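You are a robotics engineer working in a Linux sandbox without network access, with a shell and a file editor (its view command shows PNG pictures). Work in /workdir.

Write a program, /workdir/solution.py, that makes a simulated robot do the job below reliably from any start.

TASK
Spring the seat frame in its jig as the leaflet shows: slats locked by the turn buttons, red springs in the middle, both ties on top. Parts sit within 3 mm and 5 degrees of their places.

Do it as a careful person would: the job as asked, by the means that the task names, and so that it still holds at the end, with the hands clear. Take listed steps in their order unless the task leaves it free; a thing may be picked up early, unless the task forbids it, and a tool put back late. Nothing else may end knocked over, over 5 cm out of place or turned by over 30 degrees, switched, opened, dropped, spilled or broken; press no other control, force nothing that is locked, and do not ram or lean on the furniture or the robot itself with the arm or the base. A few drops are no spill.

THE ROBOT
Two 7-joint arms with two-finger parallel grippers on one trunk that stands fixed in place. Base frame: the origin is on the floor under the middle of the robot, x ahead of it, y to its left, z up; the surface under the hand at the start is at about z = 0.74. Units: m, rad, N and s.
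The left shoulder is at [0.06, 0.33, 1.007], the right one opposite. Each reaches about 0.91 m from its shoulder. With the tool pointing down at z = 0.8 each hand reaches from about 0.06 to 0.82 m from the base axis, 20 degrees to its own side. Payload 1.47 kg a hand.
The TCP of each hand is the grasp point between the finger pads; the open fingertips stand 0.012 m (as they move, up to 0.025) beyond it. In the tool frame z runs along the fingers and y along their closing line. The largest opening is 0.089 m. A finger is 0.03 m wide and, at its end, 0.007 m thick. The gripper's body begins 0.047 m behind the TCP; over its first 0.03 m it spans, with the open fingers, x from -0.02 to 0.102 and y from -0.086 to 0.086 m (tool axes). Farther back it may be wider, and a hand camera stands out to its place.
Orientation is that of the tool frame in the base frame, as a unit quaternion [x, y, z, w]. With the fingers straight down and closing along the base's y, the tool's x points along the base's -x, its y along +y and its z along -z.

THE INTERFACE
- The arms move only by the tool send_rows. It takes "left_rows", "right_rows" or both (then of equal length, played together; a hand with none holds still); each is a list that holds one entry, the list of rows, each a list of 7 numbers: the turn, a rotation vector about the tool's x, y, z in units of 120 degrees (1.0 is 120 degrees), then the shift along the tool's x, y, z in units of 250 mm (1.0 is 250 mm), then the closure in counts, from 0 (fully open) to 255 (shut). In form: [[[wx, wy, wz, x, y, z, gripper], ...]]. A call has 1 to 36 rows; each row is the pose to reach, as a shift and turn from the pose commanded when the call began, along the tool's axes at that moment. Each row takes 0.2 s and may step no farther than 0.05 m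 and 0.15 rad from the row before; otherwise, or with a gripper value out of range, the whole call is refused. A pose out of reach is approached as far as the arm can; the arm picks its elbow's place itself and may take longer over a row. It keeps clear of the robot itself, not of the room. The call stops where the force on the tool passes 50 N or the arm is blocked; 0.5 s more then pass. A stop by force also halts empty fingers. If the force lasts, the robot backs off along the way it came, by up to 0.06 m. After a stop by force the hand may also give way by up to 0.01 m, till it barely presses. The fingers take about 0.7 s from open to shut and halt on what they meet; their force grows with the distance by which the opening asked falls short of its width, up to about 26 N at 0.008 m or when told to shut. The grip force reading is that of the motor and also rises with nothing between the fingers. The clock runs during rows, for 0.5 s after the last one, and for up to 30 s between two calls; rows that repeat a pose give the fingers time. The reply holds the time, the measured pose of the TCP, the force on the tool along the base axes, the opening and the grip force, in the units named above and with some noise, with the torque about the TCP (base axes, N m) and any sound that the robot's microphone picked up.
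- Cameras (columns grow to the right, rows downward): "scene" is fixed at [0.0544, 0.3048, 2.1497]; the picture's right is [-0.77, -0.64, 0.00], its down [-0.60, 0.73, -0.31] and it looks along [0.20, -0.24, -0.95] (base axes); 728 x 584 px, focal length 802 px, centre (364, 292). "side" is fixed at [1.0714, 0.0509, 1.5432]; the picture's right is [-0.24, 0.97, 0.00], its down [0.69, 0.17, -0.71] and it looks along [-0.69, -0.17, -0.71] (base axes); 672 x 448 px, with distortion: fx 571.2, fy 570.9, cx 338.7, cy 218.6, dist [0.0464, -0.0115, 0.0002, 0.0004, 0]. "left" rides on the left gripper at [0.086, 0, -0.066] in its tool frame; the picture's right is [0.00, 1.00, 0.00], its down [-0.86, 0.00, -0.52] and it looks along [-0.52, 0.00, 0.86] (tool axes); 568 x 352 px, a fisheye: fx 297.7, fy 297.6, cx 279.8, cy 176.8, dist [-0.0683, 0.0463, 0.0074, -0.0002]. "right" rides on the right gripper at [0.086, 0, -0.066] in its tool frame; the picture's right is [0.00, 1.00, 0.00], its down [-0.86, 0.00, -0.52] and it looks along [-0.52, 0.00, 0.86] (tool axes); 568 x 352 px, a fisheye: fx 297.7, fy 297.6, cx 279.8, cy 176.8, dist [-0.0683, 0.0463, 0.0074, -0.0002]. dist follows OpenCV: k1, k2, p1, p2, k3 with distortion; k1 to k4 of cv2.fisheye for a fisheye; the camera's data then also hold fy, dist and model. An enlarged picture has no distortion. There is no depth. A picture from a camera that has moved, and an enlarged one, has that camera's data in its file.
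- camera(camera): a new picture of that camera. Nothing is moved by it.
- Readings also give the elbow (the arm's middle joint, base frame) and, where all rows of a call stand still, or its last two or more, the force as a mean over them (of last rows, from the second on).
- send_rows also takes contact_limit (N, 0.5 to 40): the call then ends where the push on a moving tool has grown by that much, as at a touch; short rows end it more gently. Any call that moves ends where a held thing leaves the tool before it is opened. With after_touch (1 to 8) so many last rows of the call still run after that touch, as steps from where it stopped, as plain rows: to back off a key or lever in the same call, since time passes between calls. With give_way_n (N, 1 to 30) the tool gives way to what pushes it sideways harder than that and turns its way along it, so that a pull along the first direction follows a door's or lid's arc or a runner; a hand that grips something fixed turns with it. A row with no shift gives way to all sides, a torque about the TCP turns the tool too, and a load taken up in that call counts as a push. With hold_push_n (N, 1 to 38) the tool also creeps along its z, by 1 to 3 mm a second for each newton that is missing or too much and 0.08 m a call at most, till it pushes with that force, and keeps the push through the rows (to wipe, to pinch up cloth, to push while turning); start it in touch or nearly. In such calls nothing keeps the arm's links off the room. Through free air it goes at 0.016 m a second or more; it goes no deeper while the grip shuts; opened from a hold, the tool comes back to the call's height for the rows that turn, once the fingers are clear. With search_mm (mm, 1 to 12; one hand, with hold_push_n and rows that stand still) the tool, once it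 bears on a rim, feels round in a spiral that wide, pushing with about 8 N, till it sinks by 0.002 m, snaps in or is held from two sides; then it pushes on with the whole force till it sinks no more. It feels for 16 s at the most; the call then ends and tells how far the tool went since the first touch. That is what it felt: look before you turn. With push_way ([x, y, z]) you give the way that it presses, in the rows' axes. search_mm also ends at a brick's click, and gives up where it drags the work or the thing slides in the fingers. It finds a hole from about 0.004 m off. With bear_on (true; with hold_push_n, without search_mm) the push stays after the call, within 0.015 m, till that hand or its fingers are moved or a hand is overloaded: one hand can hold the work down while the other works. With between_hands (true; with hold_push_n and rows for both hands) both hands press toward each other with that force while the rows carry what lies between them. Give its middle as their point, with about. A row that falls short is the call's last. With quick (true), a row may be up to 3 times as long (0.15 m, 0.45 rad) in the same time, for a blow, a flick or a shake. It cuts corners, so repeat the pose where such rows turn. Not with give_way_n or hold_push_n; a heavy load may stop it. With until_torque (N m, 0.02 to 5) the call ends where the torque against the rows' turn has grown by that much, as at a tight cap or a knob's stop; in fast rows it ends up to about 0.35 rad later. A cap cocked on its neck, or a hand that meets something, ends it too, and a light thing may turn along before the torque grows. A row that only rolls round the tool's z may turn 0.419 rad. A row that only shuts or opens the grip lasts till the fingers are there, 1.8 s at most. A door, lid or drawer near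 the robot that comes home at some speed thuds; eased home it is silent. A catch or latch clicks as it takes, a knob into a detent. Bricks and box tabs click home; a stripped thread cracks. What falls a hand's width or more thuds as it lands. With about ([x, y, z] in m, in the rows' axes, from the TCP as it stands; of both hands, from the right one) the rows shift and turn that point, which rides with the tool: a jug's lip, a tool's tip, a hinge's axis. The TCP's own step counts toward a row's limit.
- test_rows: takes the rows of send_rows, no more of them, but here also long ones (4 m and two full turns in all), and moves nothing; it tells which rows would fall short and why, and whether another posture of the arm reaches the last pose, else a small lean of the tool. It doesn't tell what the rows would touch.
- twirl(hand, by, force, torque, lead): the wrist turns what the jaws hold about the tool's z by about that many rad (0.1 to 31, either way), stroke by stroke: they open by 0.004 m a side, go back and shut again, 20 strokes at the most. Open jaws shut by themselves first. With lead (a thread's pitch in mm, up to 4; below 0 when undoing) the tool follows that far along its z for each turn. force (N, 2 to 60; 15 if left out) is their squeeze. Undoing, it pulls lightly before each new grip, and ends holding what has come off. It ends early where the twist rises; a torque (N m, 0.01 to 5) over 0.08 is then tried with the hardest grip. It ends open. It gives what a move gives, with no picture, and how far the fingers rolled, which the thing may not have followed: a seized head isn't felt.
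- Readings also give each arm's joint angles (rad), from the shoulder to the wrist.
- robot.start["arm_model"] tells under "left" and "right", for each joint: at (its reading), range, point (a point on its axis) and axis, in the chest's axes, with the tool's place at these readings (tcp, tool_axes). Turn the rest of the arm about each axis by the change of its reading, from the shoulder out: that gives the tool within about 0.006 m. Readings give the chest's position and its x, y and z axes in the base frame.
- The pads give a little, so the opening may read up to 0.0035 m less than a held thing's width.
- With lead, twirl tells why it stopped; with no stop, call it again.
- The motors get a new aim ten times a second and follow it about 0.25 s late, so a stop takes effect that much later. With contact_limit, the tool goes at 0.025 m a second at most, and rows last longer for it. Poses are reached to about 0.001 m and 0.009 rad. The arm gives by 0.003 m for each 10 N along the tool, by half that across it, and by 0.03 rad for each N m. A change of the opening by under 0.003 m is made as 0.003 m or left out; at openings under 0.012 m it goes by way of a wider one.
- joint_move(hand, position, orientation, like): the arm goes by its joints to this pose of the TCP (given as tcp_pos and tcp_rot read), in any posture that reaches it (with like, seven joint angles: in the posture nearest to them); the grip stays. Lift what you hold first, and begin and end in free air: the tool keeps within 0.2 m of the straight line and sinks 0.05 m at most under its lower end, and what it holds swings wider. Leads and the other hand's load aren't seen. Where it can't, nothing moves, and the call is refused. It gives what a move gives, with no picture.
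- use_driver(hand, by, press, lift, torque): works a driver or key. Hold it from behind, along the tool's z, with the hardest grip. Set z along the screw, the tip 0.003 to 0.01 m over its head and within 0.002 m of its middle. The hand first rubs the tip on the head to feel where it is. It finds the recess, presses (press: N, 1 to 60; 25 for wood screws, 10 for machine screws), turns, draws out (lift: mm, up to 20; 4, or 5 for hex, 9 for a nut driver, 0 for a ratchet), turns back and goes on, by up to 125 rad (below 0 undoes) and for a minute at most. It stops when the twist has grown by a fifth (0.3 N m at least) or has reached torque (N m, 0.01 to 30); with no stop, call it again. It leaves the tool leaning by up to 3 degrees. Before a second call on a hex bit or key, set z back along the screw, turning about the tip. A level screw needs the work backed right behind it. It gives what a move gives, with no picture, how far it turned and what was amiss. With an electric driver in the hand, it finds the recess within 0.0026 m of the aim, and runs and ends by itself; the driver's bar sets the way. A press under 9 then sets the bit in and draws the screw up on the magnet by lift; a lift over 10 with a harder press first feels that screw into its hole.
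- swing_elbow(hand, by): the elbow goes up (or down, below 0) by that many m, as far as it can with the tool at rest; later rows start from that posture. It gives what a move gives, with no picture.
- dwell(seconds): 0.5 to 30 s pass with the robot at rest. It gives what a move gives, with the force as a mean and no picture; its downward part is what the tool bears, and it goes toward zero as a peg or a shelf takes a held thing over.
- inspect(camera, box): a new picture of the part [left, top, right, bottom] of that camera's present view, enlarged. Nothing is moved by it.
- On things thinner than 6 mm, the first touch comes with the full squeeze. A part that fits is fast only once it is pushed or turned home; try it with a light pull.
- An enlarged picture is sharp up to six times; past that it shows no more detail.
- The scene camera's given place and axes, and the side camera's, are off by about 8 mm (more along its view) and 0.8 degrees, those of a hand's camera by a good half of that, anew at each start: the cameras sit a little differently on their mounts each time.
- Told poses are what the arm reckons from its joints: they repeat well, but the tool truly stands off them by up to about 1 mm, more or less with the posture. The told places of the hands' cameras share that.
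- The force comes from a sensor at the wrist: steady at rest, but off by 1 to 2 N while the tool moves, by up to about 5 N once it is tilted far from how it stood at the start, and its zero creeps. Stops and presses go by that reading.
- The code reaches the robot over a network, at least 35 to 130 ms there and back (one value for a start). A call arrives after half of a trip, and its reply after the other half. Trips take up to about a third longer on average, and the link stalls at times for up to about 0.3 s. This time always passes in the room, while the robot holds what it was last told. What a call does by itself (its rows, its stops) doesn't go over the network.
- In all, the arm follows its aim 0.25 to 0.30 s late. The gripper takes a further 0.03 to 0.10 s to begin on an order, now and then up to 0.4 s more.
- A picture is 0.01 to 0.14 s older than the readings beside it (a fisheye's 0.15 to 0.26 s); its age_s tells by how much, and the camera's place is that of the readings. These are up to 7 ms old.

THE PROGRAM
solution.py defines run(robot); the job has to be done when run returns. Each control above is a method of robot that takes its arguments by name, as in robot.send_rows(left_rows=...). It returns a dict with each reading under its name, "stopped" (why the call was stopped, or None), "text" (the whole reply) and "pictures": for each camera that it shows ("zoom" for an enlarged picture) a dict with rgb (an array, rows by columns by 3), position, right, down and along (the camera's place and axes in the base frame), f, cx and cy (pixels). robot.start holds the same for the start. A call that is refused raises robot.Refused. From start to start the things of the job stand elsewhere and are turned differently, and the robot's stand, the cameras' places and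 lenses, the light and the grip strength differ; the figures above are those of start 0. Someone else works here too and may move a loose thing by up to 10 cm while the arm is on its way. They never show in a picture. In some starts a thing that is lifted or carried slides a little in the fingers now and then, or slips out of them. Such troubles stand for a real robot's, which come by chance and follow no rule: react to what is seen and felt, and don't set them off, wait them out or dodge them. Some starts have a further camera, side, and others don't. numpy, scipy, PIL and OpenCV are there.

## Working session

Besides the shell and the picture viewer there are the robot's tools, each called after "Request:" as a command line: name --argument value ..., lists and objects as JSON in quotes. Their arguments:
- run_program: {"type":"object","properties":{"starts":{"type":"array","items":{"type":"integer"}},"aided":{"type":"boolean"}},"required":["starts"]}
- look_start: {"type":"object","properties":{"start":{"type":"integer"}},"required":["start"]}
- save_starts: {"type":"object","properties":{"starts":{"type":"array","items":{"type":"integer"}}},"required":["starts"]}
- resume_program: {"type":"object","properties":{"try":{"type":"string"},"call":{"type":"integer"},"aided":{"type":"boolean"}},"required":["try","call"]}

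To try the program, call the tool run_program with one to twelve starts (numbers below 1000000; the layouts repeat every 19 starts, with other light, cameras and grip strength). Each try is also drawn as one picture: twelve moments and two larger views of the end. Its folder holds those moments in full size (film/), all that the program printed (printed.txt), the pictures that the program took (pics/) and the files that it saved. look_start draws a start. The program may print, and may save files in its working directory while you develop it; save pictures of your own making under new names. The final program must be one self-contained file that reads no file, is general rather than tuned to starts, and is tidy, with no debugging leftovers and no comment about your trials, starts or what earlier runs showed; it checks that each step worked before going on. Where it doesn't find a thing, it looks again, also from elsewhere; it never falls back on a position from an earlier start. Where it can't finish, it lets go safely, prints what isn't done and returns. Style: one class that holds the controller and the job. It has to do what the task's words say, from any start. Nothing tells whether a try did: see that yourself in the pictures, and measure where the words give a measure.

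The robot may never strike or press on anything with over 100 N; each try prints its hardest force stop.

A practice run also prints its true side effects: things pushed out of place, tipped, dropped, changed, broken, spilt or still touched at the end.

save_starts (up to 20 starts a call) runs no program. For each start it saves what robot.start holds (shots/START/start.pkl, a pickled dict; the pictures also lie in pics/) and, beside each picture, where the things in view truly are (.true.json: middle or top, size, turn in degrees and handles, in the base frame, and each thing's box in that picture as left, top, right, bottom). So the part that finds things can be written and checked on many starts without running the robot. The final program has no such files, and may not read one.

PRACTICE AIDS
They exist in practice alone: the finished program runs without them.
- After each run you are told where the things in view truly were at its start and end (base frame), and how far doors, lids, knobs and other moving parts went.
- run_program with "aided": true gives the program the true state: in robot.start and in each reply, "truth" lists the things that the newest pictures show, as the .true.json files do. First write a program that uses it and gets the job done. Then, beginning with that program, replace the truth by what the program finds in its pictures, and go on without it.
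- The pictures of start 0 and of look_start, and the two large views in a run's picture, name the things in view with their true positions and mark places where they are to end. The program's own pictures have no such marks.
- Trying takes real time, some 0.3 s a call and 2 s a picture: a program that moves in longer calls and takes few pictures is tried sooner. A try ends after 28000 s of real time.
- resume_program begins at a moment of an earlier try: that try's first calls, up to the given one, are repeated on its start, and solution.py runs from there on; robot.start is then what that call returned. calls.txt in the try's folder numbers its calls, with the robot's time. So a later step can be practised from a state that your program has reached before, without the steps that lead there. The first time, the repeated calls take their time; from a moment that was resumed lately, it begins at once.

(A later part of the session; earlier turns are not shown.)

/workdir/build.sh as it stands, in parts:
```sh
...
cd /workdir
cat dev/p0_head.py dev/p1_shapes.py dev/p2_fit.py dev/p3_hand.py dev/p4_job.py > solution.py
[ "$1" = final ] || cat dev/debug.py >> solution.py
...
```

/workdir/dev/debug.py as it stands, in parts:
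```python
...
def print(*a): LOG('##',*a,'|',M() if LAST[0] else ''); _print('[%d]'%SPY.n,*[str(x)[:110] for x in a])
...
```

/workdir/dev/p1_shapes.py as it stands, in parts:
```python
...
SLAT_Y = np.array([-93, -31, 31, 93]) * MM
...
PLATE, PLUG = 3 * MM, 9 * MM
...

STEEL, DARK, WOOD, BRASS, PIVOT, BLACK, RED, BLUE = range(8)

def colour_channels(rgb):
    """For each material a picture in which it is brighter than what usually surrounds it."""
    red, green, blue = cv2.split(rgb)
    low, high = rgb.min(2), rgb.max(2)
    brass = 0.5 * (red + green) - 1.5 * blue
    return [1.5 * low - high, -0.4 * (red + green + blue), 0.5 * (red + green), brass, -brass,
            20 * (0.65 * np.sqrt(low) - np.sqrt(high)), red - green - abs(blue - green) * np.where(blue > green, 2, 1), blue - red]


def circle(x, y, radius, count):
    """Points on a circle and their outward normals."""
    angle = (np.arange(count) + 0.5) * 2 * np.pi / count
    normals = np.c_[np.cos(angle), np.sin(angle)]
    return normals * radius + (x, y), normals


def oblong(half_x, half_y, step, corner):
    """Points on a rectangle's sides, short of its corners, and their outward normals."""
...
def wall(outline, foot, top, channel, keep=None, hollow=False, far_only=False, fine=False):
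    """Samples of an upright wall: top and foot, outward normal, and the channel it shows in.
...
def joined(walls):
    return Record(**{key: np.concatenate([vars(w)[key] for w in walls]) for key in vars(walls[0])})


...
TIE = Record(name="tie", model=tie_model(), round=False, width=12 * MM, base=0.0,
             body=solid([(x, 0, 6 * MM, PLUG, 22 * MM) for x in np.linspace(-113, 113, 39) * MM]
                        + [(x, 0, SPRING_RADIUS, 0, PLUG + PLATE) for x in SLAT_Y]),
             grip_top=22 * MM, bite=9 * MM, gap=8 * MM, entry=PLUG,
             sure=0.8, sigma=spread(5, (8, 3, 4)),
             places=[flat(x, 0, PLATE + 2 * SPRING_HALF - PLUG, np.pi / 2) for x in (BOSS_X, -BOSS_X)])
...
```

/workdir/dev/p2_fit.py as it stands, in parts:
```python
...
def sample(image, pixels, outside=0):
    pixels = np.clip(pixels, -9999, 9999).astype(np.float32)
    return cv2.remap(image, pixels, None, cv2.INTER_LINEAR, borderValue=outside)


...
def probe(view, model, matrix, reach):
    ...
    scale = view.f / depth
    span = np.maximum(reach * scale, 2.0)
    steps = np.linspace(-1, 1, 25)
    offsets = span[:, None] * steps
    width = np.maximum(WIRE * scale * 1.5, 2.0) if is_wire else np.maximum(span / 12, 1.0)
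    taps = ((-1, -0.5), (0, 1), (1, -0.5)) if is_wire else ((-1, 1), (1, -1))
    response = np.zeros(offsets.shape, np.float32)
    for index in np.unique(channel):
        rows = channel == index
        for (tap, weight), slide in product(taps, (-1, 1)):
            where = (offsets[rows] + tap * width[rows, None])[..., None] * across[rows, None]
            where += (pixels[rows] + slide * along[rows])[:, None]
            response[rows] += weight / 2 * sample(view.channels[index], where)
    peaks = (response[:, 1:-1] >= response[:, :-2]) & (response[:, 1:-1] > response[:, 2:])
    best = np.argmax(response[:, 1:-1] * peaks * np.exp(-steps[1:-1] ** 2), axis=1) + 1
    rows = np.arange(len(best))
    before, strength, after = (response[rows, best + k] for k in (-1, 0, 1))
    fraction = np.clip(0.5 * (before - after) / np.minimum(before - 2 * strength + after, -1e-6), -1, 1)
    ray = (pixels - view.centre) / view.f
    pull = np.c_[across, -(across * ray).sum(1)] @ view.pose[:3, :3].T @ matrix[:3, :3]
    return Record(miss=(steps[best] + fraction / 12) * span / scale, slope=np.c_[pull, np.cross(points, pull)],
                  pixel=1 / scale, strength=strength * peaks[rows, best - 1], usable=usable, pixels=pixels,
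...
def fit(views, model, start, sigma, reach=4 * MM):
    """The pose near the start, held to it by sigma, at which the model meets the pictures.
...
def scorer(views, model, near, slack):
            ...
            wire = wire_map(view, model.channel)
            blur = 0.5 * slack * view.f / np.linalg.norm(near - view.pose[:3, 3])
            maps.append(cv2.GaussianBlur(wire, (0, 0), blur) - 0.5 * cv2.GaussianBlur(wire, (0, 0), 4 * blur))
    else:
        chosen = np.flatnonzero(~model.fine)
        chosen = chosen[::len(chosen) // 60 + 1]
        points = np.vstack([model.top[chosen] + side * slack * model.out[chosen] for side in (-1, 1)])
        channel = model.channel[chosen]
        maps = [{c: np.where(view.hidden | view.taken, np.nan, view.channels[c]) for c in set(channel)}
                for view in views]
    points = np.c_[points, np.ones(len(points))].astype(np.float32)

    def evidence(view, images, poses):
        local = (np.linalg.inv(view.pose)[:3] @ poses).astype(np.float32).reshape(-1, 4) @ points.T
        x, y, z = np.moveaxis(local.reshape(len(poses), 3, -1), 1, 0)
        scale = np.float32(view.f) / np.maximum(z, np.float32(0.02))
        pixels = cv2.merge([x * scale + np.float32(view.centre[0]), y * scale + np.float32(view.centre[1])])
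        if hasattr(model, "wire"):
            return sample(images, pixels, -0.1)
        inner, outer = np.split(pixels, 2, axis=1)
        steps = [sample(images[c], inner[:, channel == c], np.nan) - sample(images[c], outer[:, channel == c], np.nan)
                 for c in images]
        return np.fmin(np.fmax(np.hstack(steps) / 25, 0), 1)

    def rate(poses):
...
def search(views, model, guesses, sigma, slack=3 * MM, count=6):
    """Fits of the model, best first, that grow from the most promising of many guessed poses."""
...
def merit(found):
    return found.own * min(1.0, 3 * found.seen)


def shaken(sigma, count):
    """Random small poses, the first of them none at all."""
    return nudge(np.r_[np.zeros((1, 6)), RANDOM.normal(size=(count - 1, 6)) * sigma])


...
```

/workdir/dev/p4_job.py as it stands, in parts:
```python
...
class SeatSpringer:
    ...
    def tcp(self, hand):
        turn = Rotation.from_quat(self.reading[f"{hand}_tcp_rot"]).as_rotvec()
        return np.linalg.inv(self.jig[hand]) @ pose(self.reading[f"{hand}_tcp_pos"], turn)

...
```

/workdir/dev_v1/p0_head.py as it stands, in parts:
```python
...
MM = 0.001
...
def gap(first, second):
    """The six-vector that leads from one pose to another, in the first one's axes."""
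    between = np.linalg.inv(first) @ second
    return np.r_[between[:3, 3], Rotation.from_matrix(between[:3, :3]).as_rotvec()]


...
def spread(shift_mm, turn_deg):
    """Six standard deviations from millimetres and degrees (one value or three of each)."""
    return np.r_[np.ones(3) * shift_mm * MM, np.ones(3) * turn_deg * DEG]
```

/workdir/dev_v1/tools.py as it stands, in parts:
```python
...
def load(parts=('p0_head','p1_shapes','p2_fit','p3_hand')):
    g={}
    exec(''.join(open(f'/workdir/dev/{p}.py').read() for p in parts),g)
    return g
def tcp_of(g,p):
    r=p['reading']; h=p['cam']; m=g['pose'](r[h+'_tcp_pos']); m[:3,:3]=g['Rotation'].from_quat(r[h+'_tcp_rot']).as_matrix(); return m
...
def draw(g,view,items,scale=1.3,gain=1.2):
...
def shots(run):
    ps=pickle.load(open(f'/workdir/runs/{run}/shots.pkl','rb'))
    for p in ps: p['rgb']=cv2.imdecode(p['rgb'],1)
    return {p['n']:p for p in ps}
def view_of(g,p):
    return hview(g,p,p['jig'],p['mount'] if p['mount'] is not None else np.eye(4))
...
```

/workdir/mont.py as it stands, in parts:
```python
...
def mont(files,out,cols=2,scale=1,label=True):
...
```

View /tmp/a.png

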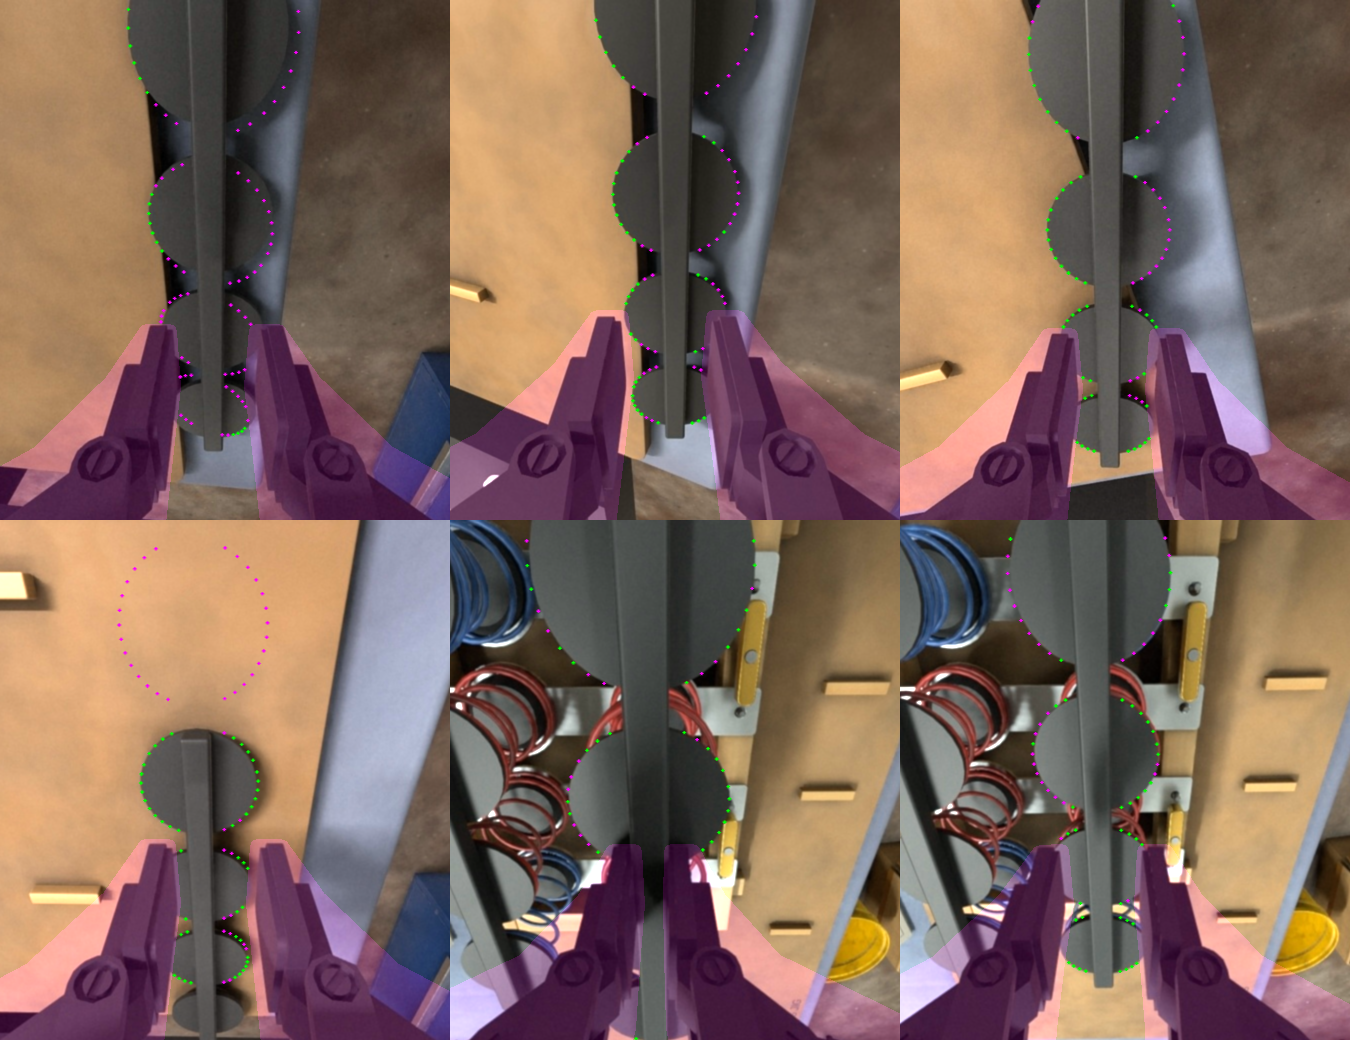

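```bash
cd /workdir && python3 - <<'EOF'
def sub(path, old, new, count=1):
    s=open(path).read(); assert s.count(old)>=1,(path,old); open(path,'w').write(s.replace(old,new,count))
P1,P2='dev/p1_shapes.py','dev/p2_fit.py'
sub(P1,"STEEL, DARK, WOOD, BRASS, PIVOT, BLACK, RED, BLUE = range(8)","STEEL, DARK, WOOD, BRASS, PIVOT, BLACK, RED, BLUE, CONTRAST = range(9)")
sub(P1,'''    """For each material a picture in which it is brighter than what usually surrounds it."""
''','''    """For each material a picture in which it is brighter than what usually surrounds it.

    The last keeps all three colours, with the shadows lifted, for edges of any contrast.
    """
''')
sub(P1,'''    return [1.5 * low - high, -0.4 * (red + green + blue), 0.5 * (red + green), brass, -brass,
            20 * (0.65 * np.sqrt(low) - np.sqrt(high)), red - green - abs(blue - green) * np.where(blue > green, 2, 1), blue - red]
''','''    return [1.5 * low - high, -0.4 * (red + green + blue), 0.5 * (red + green), brass, -brass,
            20 * (0.65 * np.sqrt(low) - np.sqrt(high)), red - green - np.maximum(green - blue, 2 * (blue - green)),
            blue - red, 20 * np.sqrt(rgb)]
''')
sub(P2,'''        rows = channel == index
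        for (tap, weight), slide in product(taps, (-1, 1)):
            where = (offsets[rows] + tap * width[rows, None])[..., None] * across[rows, None]
            where += (pixels[rows] + slide * along[rows])[:, None]
            response[rows] += weight / 2 * sample(view.channels[index], where)
''','''        rows, total = channel == index, 0
        for (tap, weight), slide in product(taps, (-1, 1)):
            where = (offsets[rows] + tap * width[rows, None])[..., None] * across[rows, None]
            where += (pixels[rows] + slide * along[rows])[:, None]
            total = total + weight / 2 * sample(view.channels[index], where)
        response[rows] = np.linalg.norm(total, axis=2) if index == CONTRAST else total
''')
EOF
cat > dev/v7.py <<'EOF'
from tools import *
g=load(); globals().update(g); k=TIE
def model(disc,rib=5.7,ribz=21.7,r=26):
    w=[wall(circle(x,0,r*MM,36),PLUG,PLUG+PLATE,c,keep=lambda p:abs(p[:,1])>9*MM,fine=c==CONTRAST) for x in SLAT_Y for c in disc]
    w.append(wall(oblong(118*MM,rib*MM,6*MM,2*MM),ribz*MM,ribz*MM,CONTRAST,fine=True))
    return joined(w)
if __name__=='__main__':
  ims=[]
  for run,n,T in (('013_start14',348,None),('013_start9',344,None),('013_start0',333,None),('013_start16',379,None),('013_start16',386,'L'),('013_start16',395,'P')):
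    p=shots(run)[n]; v=view_of(g,p); tcp=np.linalg.inv(p['jig'])@tcp_of(g,p)
    T=tcp@p['load'][1] if T=='L' else p['parts'][-1][1] if T=='P' else min([m for nm,m in p['parts'] if nm=='tie'],key=lambda m:np.linalg.norm(m[:2,3]-tcp[:2,3]))
    m=model((BLACK,CONTRAST))
    fs=search([v],m,T@shaken(spread((4,4,7),(6,4,2)),6000),k.sigma); f=fit([v],m,fs[0].pose,k.sigma,2*MM)
    print(n,gap(T,f.pose)*1e3,f.match,[round(x.match,2) for x in fs])
    im=draw(g,v,[(model((CONTRAST,)),f.pose)],scale=1.5,gain=1.8)
    ims.append(im[:750,170:620])
  mont(ims,'/tmp/a.png',3,0.9)
EOF
cd dev && python3 v7.py
```

```text
348 [   3.84   -1.88   -6.34  -65.81 -184.37   -7.31] 0.4583333333333333 [np.float64(0.45), np.float64(0.44), np.float64(0.41), np.float64(0.4), np.float64(0.28), np.float64(0.28)]
344 [  1.38  -5.02  -6.77 -19.63 -11.46  10.92] 0.7478632478632479 [np.float64(0.8), np.float64(0.77), np.float64(0.76), np.float64(0.76), np.float64(0.52), np.float64(0.42)]
333 [  1.63  -2.62   3.25  11.49 -10.18  -2.71] 0.7711864406779662 [np.float64(0.77), np.float64(0.77), np.float64(0.77), np.float64(0.75), np.float64(0.3), np.float64(0.24)]
379 [-0.55 -0.15 -0.69  7.6   3.03  0.11] 0.773109243697479 [np.float64(0.8), np.float64(0.78), np.float64(0.78), np.float64(0.78), np.float64(0.78), np.float64(0.59)]
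386 [ 0.76 -1.06  0.03 -7.57 -2.91  3.2 ] 0.8852459016393442 [np.float64(0.9), np.float64(0.89), np.float64(0.88), np.float64(0.85), np.float64(0.48), np.float64(0.39)]
395 [ 0.24 -1.53 -0.29  2.22 -3.24 -2.01] 0.8130434782608695 [np.float64(0.82), np.float64(0.8), np.float64(0.8), np.float64(0.79), np.float64(0.78), np.float64(0.23)]
```

View /tmp/a.png

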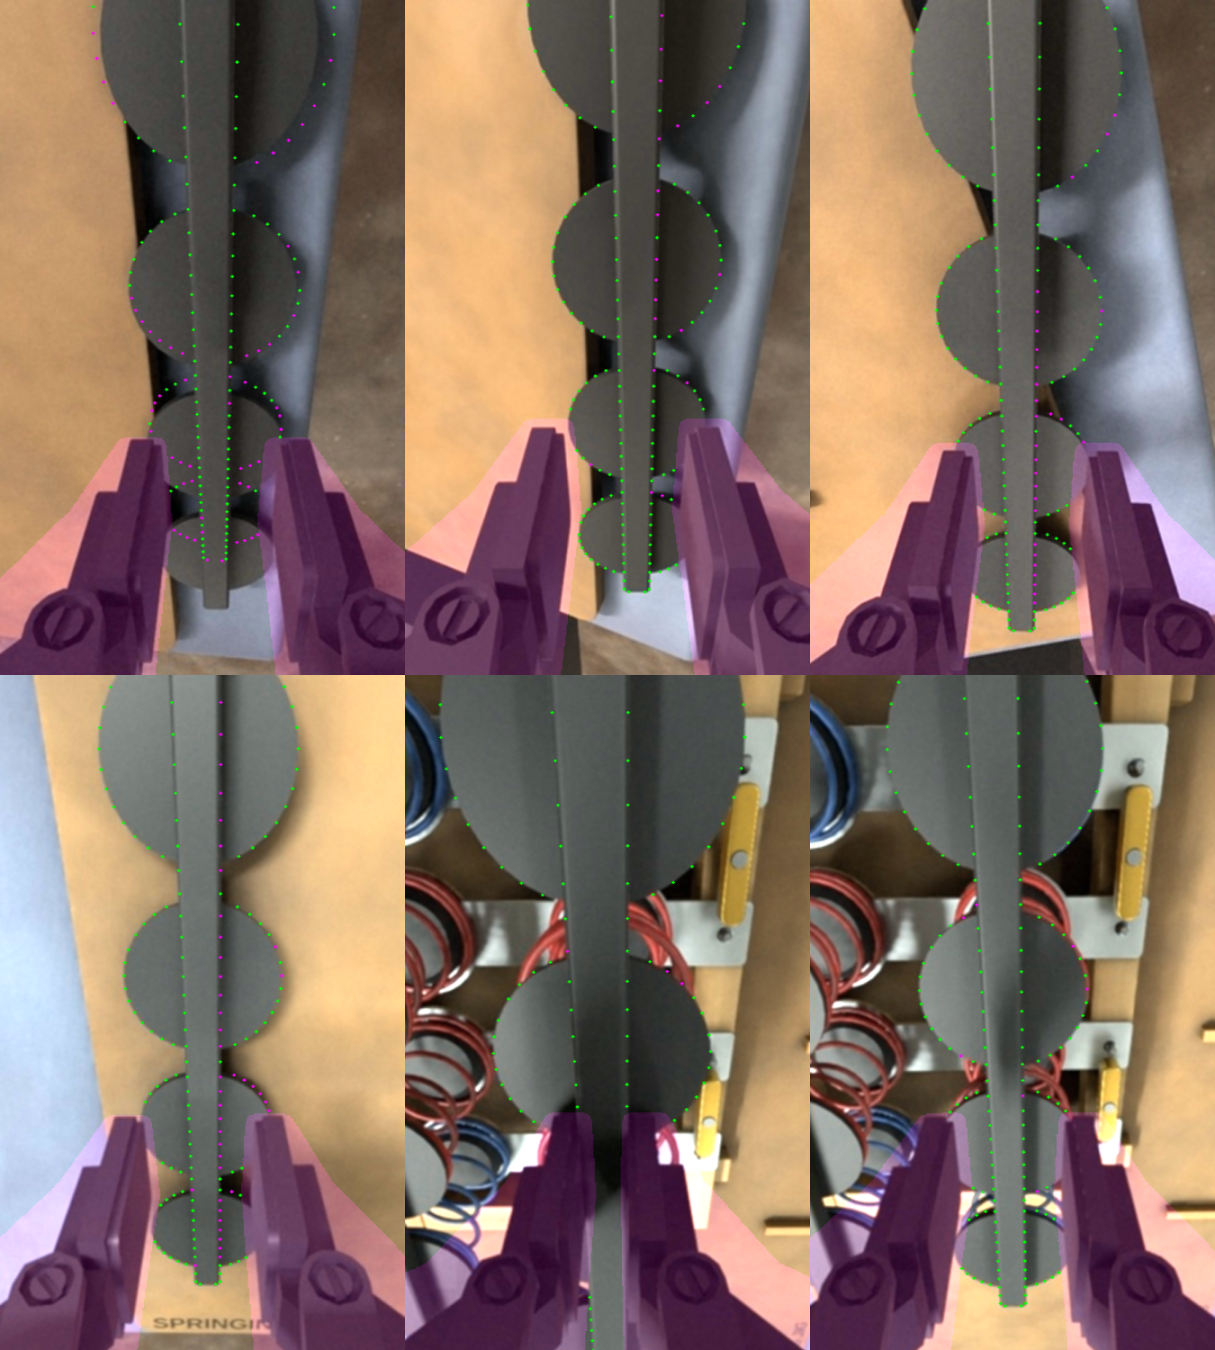

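```bash
cd /workdir && python3 - <<'EOF'
def sub(path, old, new, count=1):
    s=open(path).read(); assert s.count(old)>=1,(path,old); open(path,'w').write(s.replace(old,new,count))
P1,P2='dev/p1_shapes.py','dev/p2_fit.py'
sub(P2,'''        maps = [{c: np.where(view.hidden | view.taken, np.nan, view.channels[c]) for c in set(channel)}
                for view in views]
''','''        maps = [{c: np.where((view.hidden | view.taken)[..., None], np.nan, np.atleast_3d(view.channels[c]))
                 for c in set(channel)} for view in views]
''')
sub(P2,'''        return np.fmin(np.fmax(np.hstack(steps) / 25, 0), 1)
''','''        steps = [np.linalg.norm(step, axis=2) if step.ndim == 3 else step for step in steps]
        return np.fmin(np.fmax(np.hstack(steps) / 25, 0), 1)
''')
EOF
cat > dev/v8.py <<'EOF'
from tools import *
import re
g=load(); globals().update(g); k=TIE
def model(discfine,ribfine,black=True):
    w=[wall(circle(x,0,26*MM,n),PLUG,PLUG+PLATE,c,keep=lambda p:abs(p[:,1])>9*MM,fine=c==CONTRAST and discfine) for x in SLAT_Y for c,n in ((BLACK,24),(CONTRAST,36)) if black or c==CONTRAST]
    w.append(wall(oblong(118*MM,5.7*MM,8*MM,2*MM),21.7*MM,21.7*MM,CONTRAST,fine=ribfine))
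    return joined(w)
data=[]
for run in ('013_start14','013_start9','013_start0','013_start5','013_start6','011_start7'):
    S=shots(run); ns=[]
    L=open(f'../runs/{run}/log.txt').read().split('\n')
    for l in L:
        if 'PICK right tie' in l:
            n0=int(l[1:].split()[0]); ns.append(min(n for n in S if n>n0))
    for n in ns[:4 if '14' in run else 1]:
        p=S[n]; v=view_of(g,p); tcp=np.linalg.inv(p['jig'])@tcp_of(g,p)
        data.append((run[4:],v,min([m for nm,m in p['parts'] if nm=='tie'],key=lambda m:np.linalg.norm(m[:2,3]-tcp[:2,3]))))
print([d[0] for d in data])
for name,m,slack,count,direct in (('blackonly',model(1,1),3,4,0),('blackonly+d',model(1,1),3,4,1),('disc',model(0,1),3,4,0),('disc+rib',model(0,0),3,4,0),('disc+rib s2',model(0,0),2,4,0),('disc+rib s1.5',model(0,0),1.5,4,0),('disc+rib s2 c8',model(0,0),2,8,0),('noblack s2',model(0,0,0),2,4,0)):
    o=[]; t=time.time()
    for run,v,T in data:
        r=[]
        for rep in range(3):
            fs=search([v],m,T@shaken(spread((4,4,7),(6,4,2)),6000),k.sigma,slack*MM,count)
            if direct: fs.append(fit([v],m,T,k.sigma,6*MM))
            r.append(max(merit(f) for f in fs))
        o.append('%.2f-%.2f'%(min(r),max(r)))
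    print('%-15s'%name,*o,'%.2fs'%((time.time()-t)/3/len(data)))
EOF
cd dev && python3 v8.py
```

```text
['start14', 'start14', 'start14', 'start14', 'start9', 'start0', 'start5', 'start6', 'start7']
blackonly       0.69-0.71 0.68-0.68 0.69-0.69 0.74-0.75 0.81-0.81 0.79-0.80 0.78-0.81 0.77-0.77 0.82-0.83 0.12s
blackonly+d     0.69-0.71 0.68-0.69 0.69-0.69 0.75-0.76 0.81-0.81 0.79-0.80 0.77-0.78 0.78-0.78 0.82-0.83 0.13s
disc            0.70-0.71 0.67-0.69 0.69-0.69 0.75-0.75 0.81-0.81 0.79-0.80 0.41-0.78 0.77-0.77 0.83-0.83 0.12s
disc+rib        0.57-0.70 0.48-0.68 0.44-0.69 0.75-0.75 0.81-0.81 0.58-0.80 0.78-0.80 0.77-0.77 0.82-0.83 0.12s
disc+rib s2     0.70-0.71 0.68-0.69 0.69-0.70 0.75-0.75 0.81-0.81 0.80-0.80 0.77-0.81 0.77-0.79 0.82-0.83 0.12s
disc+rib s1.5   0.70-0.71 0.68-0.69 0.69-0.69 0.75-0.75 0.81-0.81 0.79-0.80 0.80-0.82 0.75-0.78 0.82-0.83 0.11s
disc+rib s2 c8  0.70-0.71 0.69-0.69 0.69-0.69 0.75-0.76 0.81-0.81 0.80-0.80 0.81-0.82 0.78-0.78 0.82-0.83 0.19s
noblack s2      0.83-0.87 0.83-0.85 0.84-0.84 0.88-0.91 0.90-0.92 0.88-0.88 0.86-0.88 0.83-0.83 0.94-0.94 0.12s
```

```bash
cd /workdir && ls && ls dev && wc -l dev/p*.py dev/debug.py && cat build.sh && cat dev/p0_head.py dev/p1_shapes.py
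```

```text
build.sh
dev
dev_v1
mont.py
pics
runs
shots
solution.py
start0
tr.py
v
base.py
cal.pkl
debug.py
e1.py
e2.py
e3.py
e4.py
m1.py
m10.py
m11.py
m2.py
m3.py
m4.py
m5.py
m6.py
m7.py
m8.py
m9.py
old
p0_head.py
p1_shapes.py
p2_fit.py
p3_hand.py
p4_job.py
summ.py
t_stance.py
tools.py
v1.py
v2.py
v3.py
v4.py
v5.py
v6.py
v7.py
v8.py
   74 dev/p0_head.py
  202 dev/p1_shapes.py
  288 dev/p2_fit.py
  165 dev/p3_hand.py
  647 dev/p4_job.py
   72 dev/debug.py
 1448 total
#!/bin/sh
cd /workdir
cat dev/p0_head.py dev/p1_shapes.py dev/p2_fit.py dev/p3_hand.py dev/p4_job.py > solution.py
[ "$1" = final ] || cat dev/debug.py >> solution.py
python3 -c "import solution"
"""Springs a seat frame in its jig: slats, turn buttons, red springs, blue springs, ties.

Parts are found in the overhead picture, measured again by the hand cameras just before
they are gripped and just before they are set down, and lowered under a force limit.
Poses are 4 x 4 matrices in the base frame; lengths are metres, angles radians.
"""
from itertools import product
from types import SimpleNamespace as Record

import cv2
import numpy as np
from scipy.optimize import least_squares, linear_sum_assignment
from scipy.spatial.transform import Rotation

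MM = 0.001
DEG = np.pi / 180
UP = np.array([0.0, 0.0, 1.0])


# ---------------------------------------------------------------- poses

def pose(position=(0, 0, 0), turn=(0, 0, 0)):
    """The pose with this position and this rotation vector."""
    return nudge(np.array([*position, *turn], float))


def flat(x=0.0, y=0.0, z=0.0, yaw=0.0):
    """A level pose."""
    return pose((x, y, z), (0, 0, yaw))


def nudge(step):
    """The pose of a six-vector (shift, then rotation vector), or the poses of many."""
    matrix = np.tile(np.eye(4), step.shape[:-1] + (1, 1))
    matrix[..., :3, :3], matrix[..., :3, 3] = Rotation.from_rotvec(step[..., 3:]).as_matrix(), step[..., :3]
    return matrix


def gap(first, second):
    """The six-vector that leads from one pose to another, in the first one's axes."""
    between = np.linalg.inv(first) @ second
    return np.r_[between[:3, 3], Rotation.from_matrix(between[:3, :3]).as_rotvec()]


def carry(matrix, points):
    return np.asarray(points) @ matrix[:3, :3].T + matrix[:3, 3]


def heading(matrix):
    return np.arctan2(matrix[1, 0], matrix[0, 0])


def lean(matrix):
    """How far a pose's z axis leans from the vertical."""
    return np.arccos(np.clip(matrix[2, 2], -1, 1))


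def wrap(angle, period=2 * np.pi):
    return (angle + period / 2) % period - period / 2


def apart(first, second):
    """The horizontal distance between two poses."""
    return np.linalg.norm(first[:2, 3] - second[:2, 3])


def raised(matrix, by):
    return flat(z=by) @ matrix


def spread(shift_mm, turn_deg):
    """Six standard deviations from millimetres and degrees (one value or three of each)."""
    return np.r_[np.ones(3) * shift_mm * MM, np.ones(3) * turn_deg * DEG]


# ---------------------------------------------------------------- the things of the job
# Jig axes: the origin is the middle of the seat frame's top face, x runs along the slats.
# A slat's and a tie's origin is the middle of its underside, x along it; a spring's is its
# middle, z along its axis.

TABLE_HEIGHT = 0.74
TABLE, BOARD = -42 * MM, -30 * MM
BOARD_CORNERS = np.array([[-205, -440], [155, 440]]) * MM
FRAME_HALF = np.array([101.8, 161.8]) * MM
RAIL = 21.7 * MM
PIN_X, BOSS_X = 91 * MM, 42 * MM
SLAT_Y = np.array([-93, -31, 31, 93]) * MM
BUTTONS = list(product((-PIN_X, PIN_X), (62 * MM, -62 * MM)))
BUTTON_TOP, LOCKED = 14.3 * MM, np.pi / 2
PLATE, PLUG = 3 * MM, 9 * MM
SPRING_HALF, SPRING_RADIUS, WIRE = 37.5 * MM, 26 * MM, 1.5 * MM

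STEEL, DARK, WOOD, BRASS, PIVOT, BLACK, RED, BLUE, CONTRAST = range(9)


def colour_channels(rgb):
    """For each material a picture in which it is brighter than what usually surrounds it.

    The last keeps all three colours, with the shadows lifted, for edges of any contrast.
    """
    red, green, blue = cv2.split(rgb)
    low, high = rgb.min(2), rgb.max(2)
    brass = 0.5 * (red + green) - 1.5 * blue
    return [1.5 * low - high, -0.4 * (red + green + blue), 0.5 * (red + green), brass, -brass,
            20 * (0.65 * np.sqrt(low) - np.sqrt(high)), red - green - np.maximum(green - blue, 2 * (blue - green)),
            blue - red, 20 * np.sqrt(rgb)]


def circle(x, y, radius, count):
    """Points on a circle and their outward normals."""
    angle = (np.arange(count) + 0.5) * 2 * np.pi / count
    normals = np.c_[np.cos(angle), np.sin(angle)]
    return normals * radius + (x, y), normals


def oblong(half_x, half_y, step, corner):
    """Points on a rectangle's sides, short of its corners, and their outward normals."""
    points, normals = [], []
    for normal, depth, half in (((1, 0), half_x, half_y), ((0, 1), half_y, half_x)):
        along = np.linspace(corner - half, half - corner, max(2, int(2 * (half - corner) / step) + 1))
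        for sign in (1, -1):
            out = sign * np.array(normal, float)
            points += [out * depth + np.array(normal[::-1]) * t for t in along]
            normals += [out] * len(along)
    return np.array(points), np.array(normals)


def wall(outline, foot, top, channel, keep=None, hollow=False, far_only=False, fine=False):
    """Samples of an upright wall: top and foot, outward normal, and the channel it shows in.

    A wall that is far_only makes a clear edge only where it faces away from the camera;
    a fine one is too small to search for.
    """
    points, normals = outline
    if keep is not None:
        points, normals = points[keep(points)], normals[keep(points)]
    ones = np.ones(len(points))
    return Record(top=np.c_[points, top * ones], foot=np.c_[points, foot * ones],
                  out=np.c_[-normals if hollow else normals, 0 * ones], channel=np.full(len(points), channel),
                  far_only=np.full(len(points), far_only), fine=np.full(len(points), fine))


def joined(walls):
    return Record(**{key: np.concatenate([vars(w)[key] for w in walls]) for key in vars(walls[0])})


def placed(walls, matrix):
    return Record(**{**vars(walls), "top": carry(matrix, walls.top), "foot": carry(matrix, walls.foot),
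                     "out": walls.out @ matrix[:3, :3].T})


def slat_model():
    walls = [wall(oblong(102 * MM, 14 * MM, 4 * MM, 3 * MM), PLATE, PLATE, STEEL,
                  keep=lambda p: abs(abs(p[:, 0]) - BOSS_X) > 25 * MM)]
    for side in (-1, 1):
        walls += [wall(circle(side * BOSS_X, 0, 27 * MM, 40), PLATE, PLATE, STEEL,
                       keep=lambda p: abs(p[:, 1]) > 16 * MM),
                  wall(circle(side * BOSS_X, 0, 21.3 * MM, 32), PLATE, 7.2 * MM, DARK),
                  wall(circle(side * PIN_X, 0, 3 * MM, 10), PLATE, PLATE, STEEL, hollow=True, fine=True)]
    return joined(walls)


def tie_model():
    return joined([wall(circle(x, 0, SPRING_RADIUS, 36), PLUG, PLUG + PLATE, BLACK,
                        keep=lambda p: abs(p[:, 1]) > 9 * MM) for x in SLAT_Y])


def pivot_model():
    return wall(circle(0, 0, 2.8 * MM, 14), BUTTON_TOP, 15 * MM, PIVOT, fine=True)


def button_model():
    return joined([wall(oblong(24.6 * MM, 4.7 * MM, 4 * MM, 3.5 * MM), 3.5 * MM, BUTTON_TOP, BRASS), pivot_model()])


def frame_model(button_angles, slats):
    """The frame's rails, pins and buttons (at an angle of None, the pivot alone), less what slats hide."""
    def bare(points):
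        covered = [(y, 12 * MM) for _, y in BUTTONS] + [(y, 17 * MM) for y in slats]
        return np.all([abs(points[:, 1] - y) > half for y, half in covered], axis=0)

    walls = [wall(oblong(*half, 10 * MM, 6 * MM), BOARD, -1.3 * MM, WOOD, bare, hollow, far_only=True)
             for half, hollow in ((FRAME_HALF, False), (FRAME_HALF - RAIL, True))]
    walls += [wall(circle(x, y, 1.3 * MM, 8), 8.2 * MM, 8.4 * MM, STEEL, fine=True)
              for x, y in product((-PIN_X, PIN_X), SLAT_Y) if y not in slats]
    walls += [placed(pivot_model(), flat(x, y)) if angle is None else placed(button_model(), flat(x, y, 0, -angle))
              for (x, y), angle in zip(BUTTONS, button_angles)]
    return joined(walls)


def spring_model(channel):
    """Points and tangents along a spring's wire: an hourglass coil between two rings."""
    def coil(t):
        angle = np.pi * (4.5 * t + 0.5)
        radius = np.interp(abs(t), [0, 0.25, 0.5, 0.75], [16.8, 18.4, 22.4, 24.5]) * MM
        return np.c_[radius * np.cos(angle), radius * np.sin(angle), (SPRING_HALF - WIRE) * t]

    t = np.linspace(-0.93, 0.93, 130)
    ring, out = circle(0, 0, SPRING_RADIUS - WIRE, 36)
    rings = [np.c_[ring, np.full(len(ring), side * (SPRING_HALF - WIRE))] for side in (-1, 1)]
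    around = np.c_[-out[:, 1], out[:, 0], np.zeros(len(ring))]
    tangent = np.r_[coil(t + 1e-4) - coil(t), around, around]
    return Record(wire=np.vstack([coil(t), *rings]), channel=channel,
                  tangent=tangent / np.linalg.norm(tangent, axis=1, keepdims=True))


def solid(drums):
    """Points that fill upright drums, each given as x, y, radius, foot and top."""
    points = []
    for x, y, radius, foot, top in drums:
        for z in np.linspace(foot, top, int((top - foot) / (5 * MM)) + 2):
            for r in np.arange(radius, 0, -4 * MM) if z in (foot, top) else [radius]:
                ring = circle(x, y, r, int(2 * np.pi * r / (4 * MM)) + 1)[0]
                points.append(np.c_[ring, np.full(len(ring), z)])
    return np.vstack(points)


def spring_kind(name, channel, rows):
    return Record(name=name, model=spring_model(channel), round=True, width=2 * SPRING_RADIUS,
                  body=solid([(0, 0, SPRING_RADIUS, -SPRING_HALF, SPRING_HALF)]), base=-SPRING_HALF,
                  grip_top=SPRING_HALF, bite=18 * MM, gap=7 * MM, entry=9 * MM,
                  sure=0.6, sigma=spread((4, 4, 2), (4, 4, 30)),
                  places=[flat(x, y, PLATE + SPRING_HALF) for y in rows for x in (BOSS_X, -BOSS_X)])


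# A kind of part is gripped `bite` deep below `grip_top` across its `width`, by fingers that
# open by `gap` a side. `base` is its lowest height; it sinks by `entry` into its place.
# A match above `sure` needs no second search; `sigma` is how far a first guess may be off.
SLAT = Record(name="slat", model=slat_model(), round=False, width=28 * MM, base=0.0,
              body=solid([(x, 0, 14 * MM, 0, PLATE) for x in np.linspace(-89, 89, 16) * MM]
                         + [(x, 0, r, 0, z) for x in (-BOSS_X, BOSS_X)
                            for r, z in ((27 * MM, PLATE), (21 * MM, 12 * MM))]),
              grip_top=PLATE, bite=9.5 * MM, gap=7 * MM, entry=10 * MM,
              sure=0.85, sigma=spread(5, (8, 3, 4)), places=[flat(0, y) for y in SLAT_Y])
RED_SPRING = spring_kind("red spring", RED, SLAT_Y[[1, 2]])
BLUE_SPRING = spring_kind("blue spring", BLUE, SLAT_Y[[0, 3]])
TIE = Record(name="tie", model=tie_model(), round=False, width=12 * MM, base=0.0,
             body=solid([(x, 0, 6 * MM, PLUG, 22 * MM) for x in np.linspace(-113, 113, 39) * MM]
                        + [(x, 0, SPRING_RADIUS, 0, PLUG + PLATE) for x in SLAT_Y]),
             grip_top=22 * MM, bite=9 * MM, gap=8 * MM, entry=PLUG,
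             sure=0.8, sigma=spread(5, (8, 3, 4)),
             places=[flat(x, 0, PLATE + 2 * SPRING_HALF - PLUG, np.pi / 2) for x in (BOSS_X, -BOSS_X)])
KINDS = [SLAT, RED_SPRING, BLUE_SPRING, TIE]


class Part:
    """One loose or seated part, with its last known pose."""

    def __init__(self, kind, matrix):
        self.kind, self.pose = kind, matrix


def upright(kind, matrix):
    """A spring is the same either way up: the one of its two poses whose axis points up."""
    return matrix @ pose(turn=(0, np.pi, 0)) if kind.round and matrix[2, 2] < 0 else matrix


def aligned(kind, place, matrix):
    """The place turned about its axis, as the part's symmetry allows, to lie nearest to the pose."""
    turn = heading(np.linalg.inv(place) @ matrix)
    return place @ flat(yaw=turn if kind.round else np.pi * round(turn / np.pi))


def sits_at(part, place):
    error = gap(aligned(part.kind, place, part.pose), part.pose)
    return np.hypot(*error[:2]) < 2.5 * MM and abs(error[2]) < 2.3 * MM and np.linalg.norm(error[3:]) < 4 * DEG


def is_seated(part):
    return any(sits_at(part, place) for place in part.kind.places)


def is_astray(part):
    """Whether a part lies over the frame without sitting in a place of its own."""
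    over_frame = np.all(abs(carry(part.pose, part.kind.body)[:, :2]) < FRAME_HALF, axis=1)
    return over_frame.any() and not is_seated(part)
```

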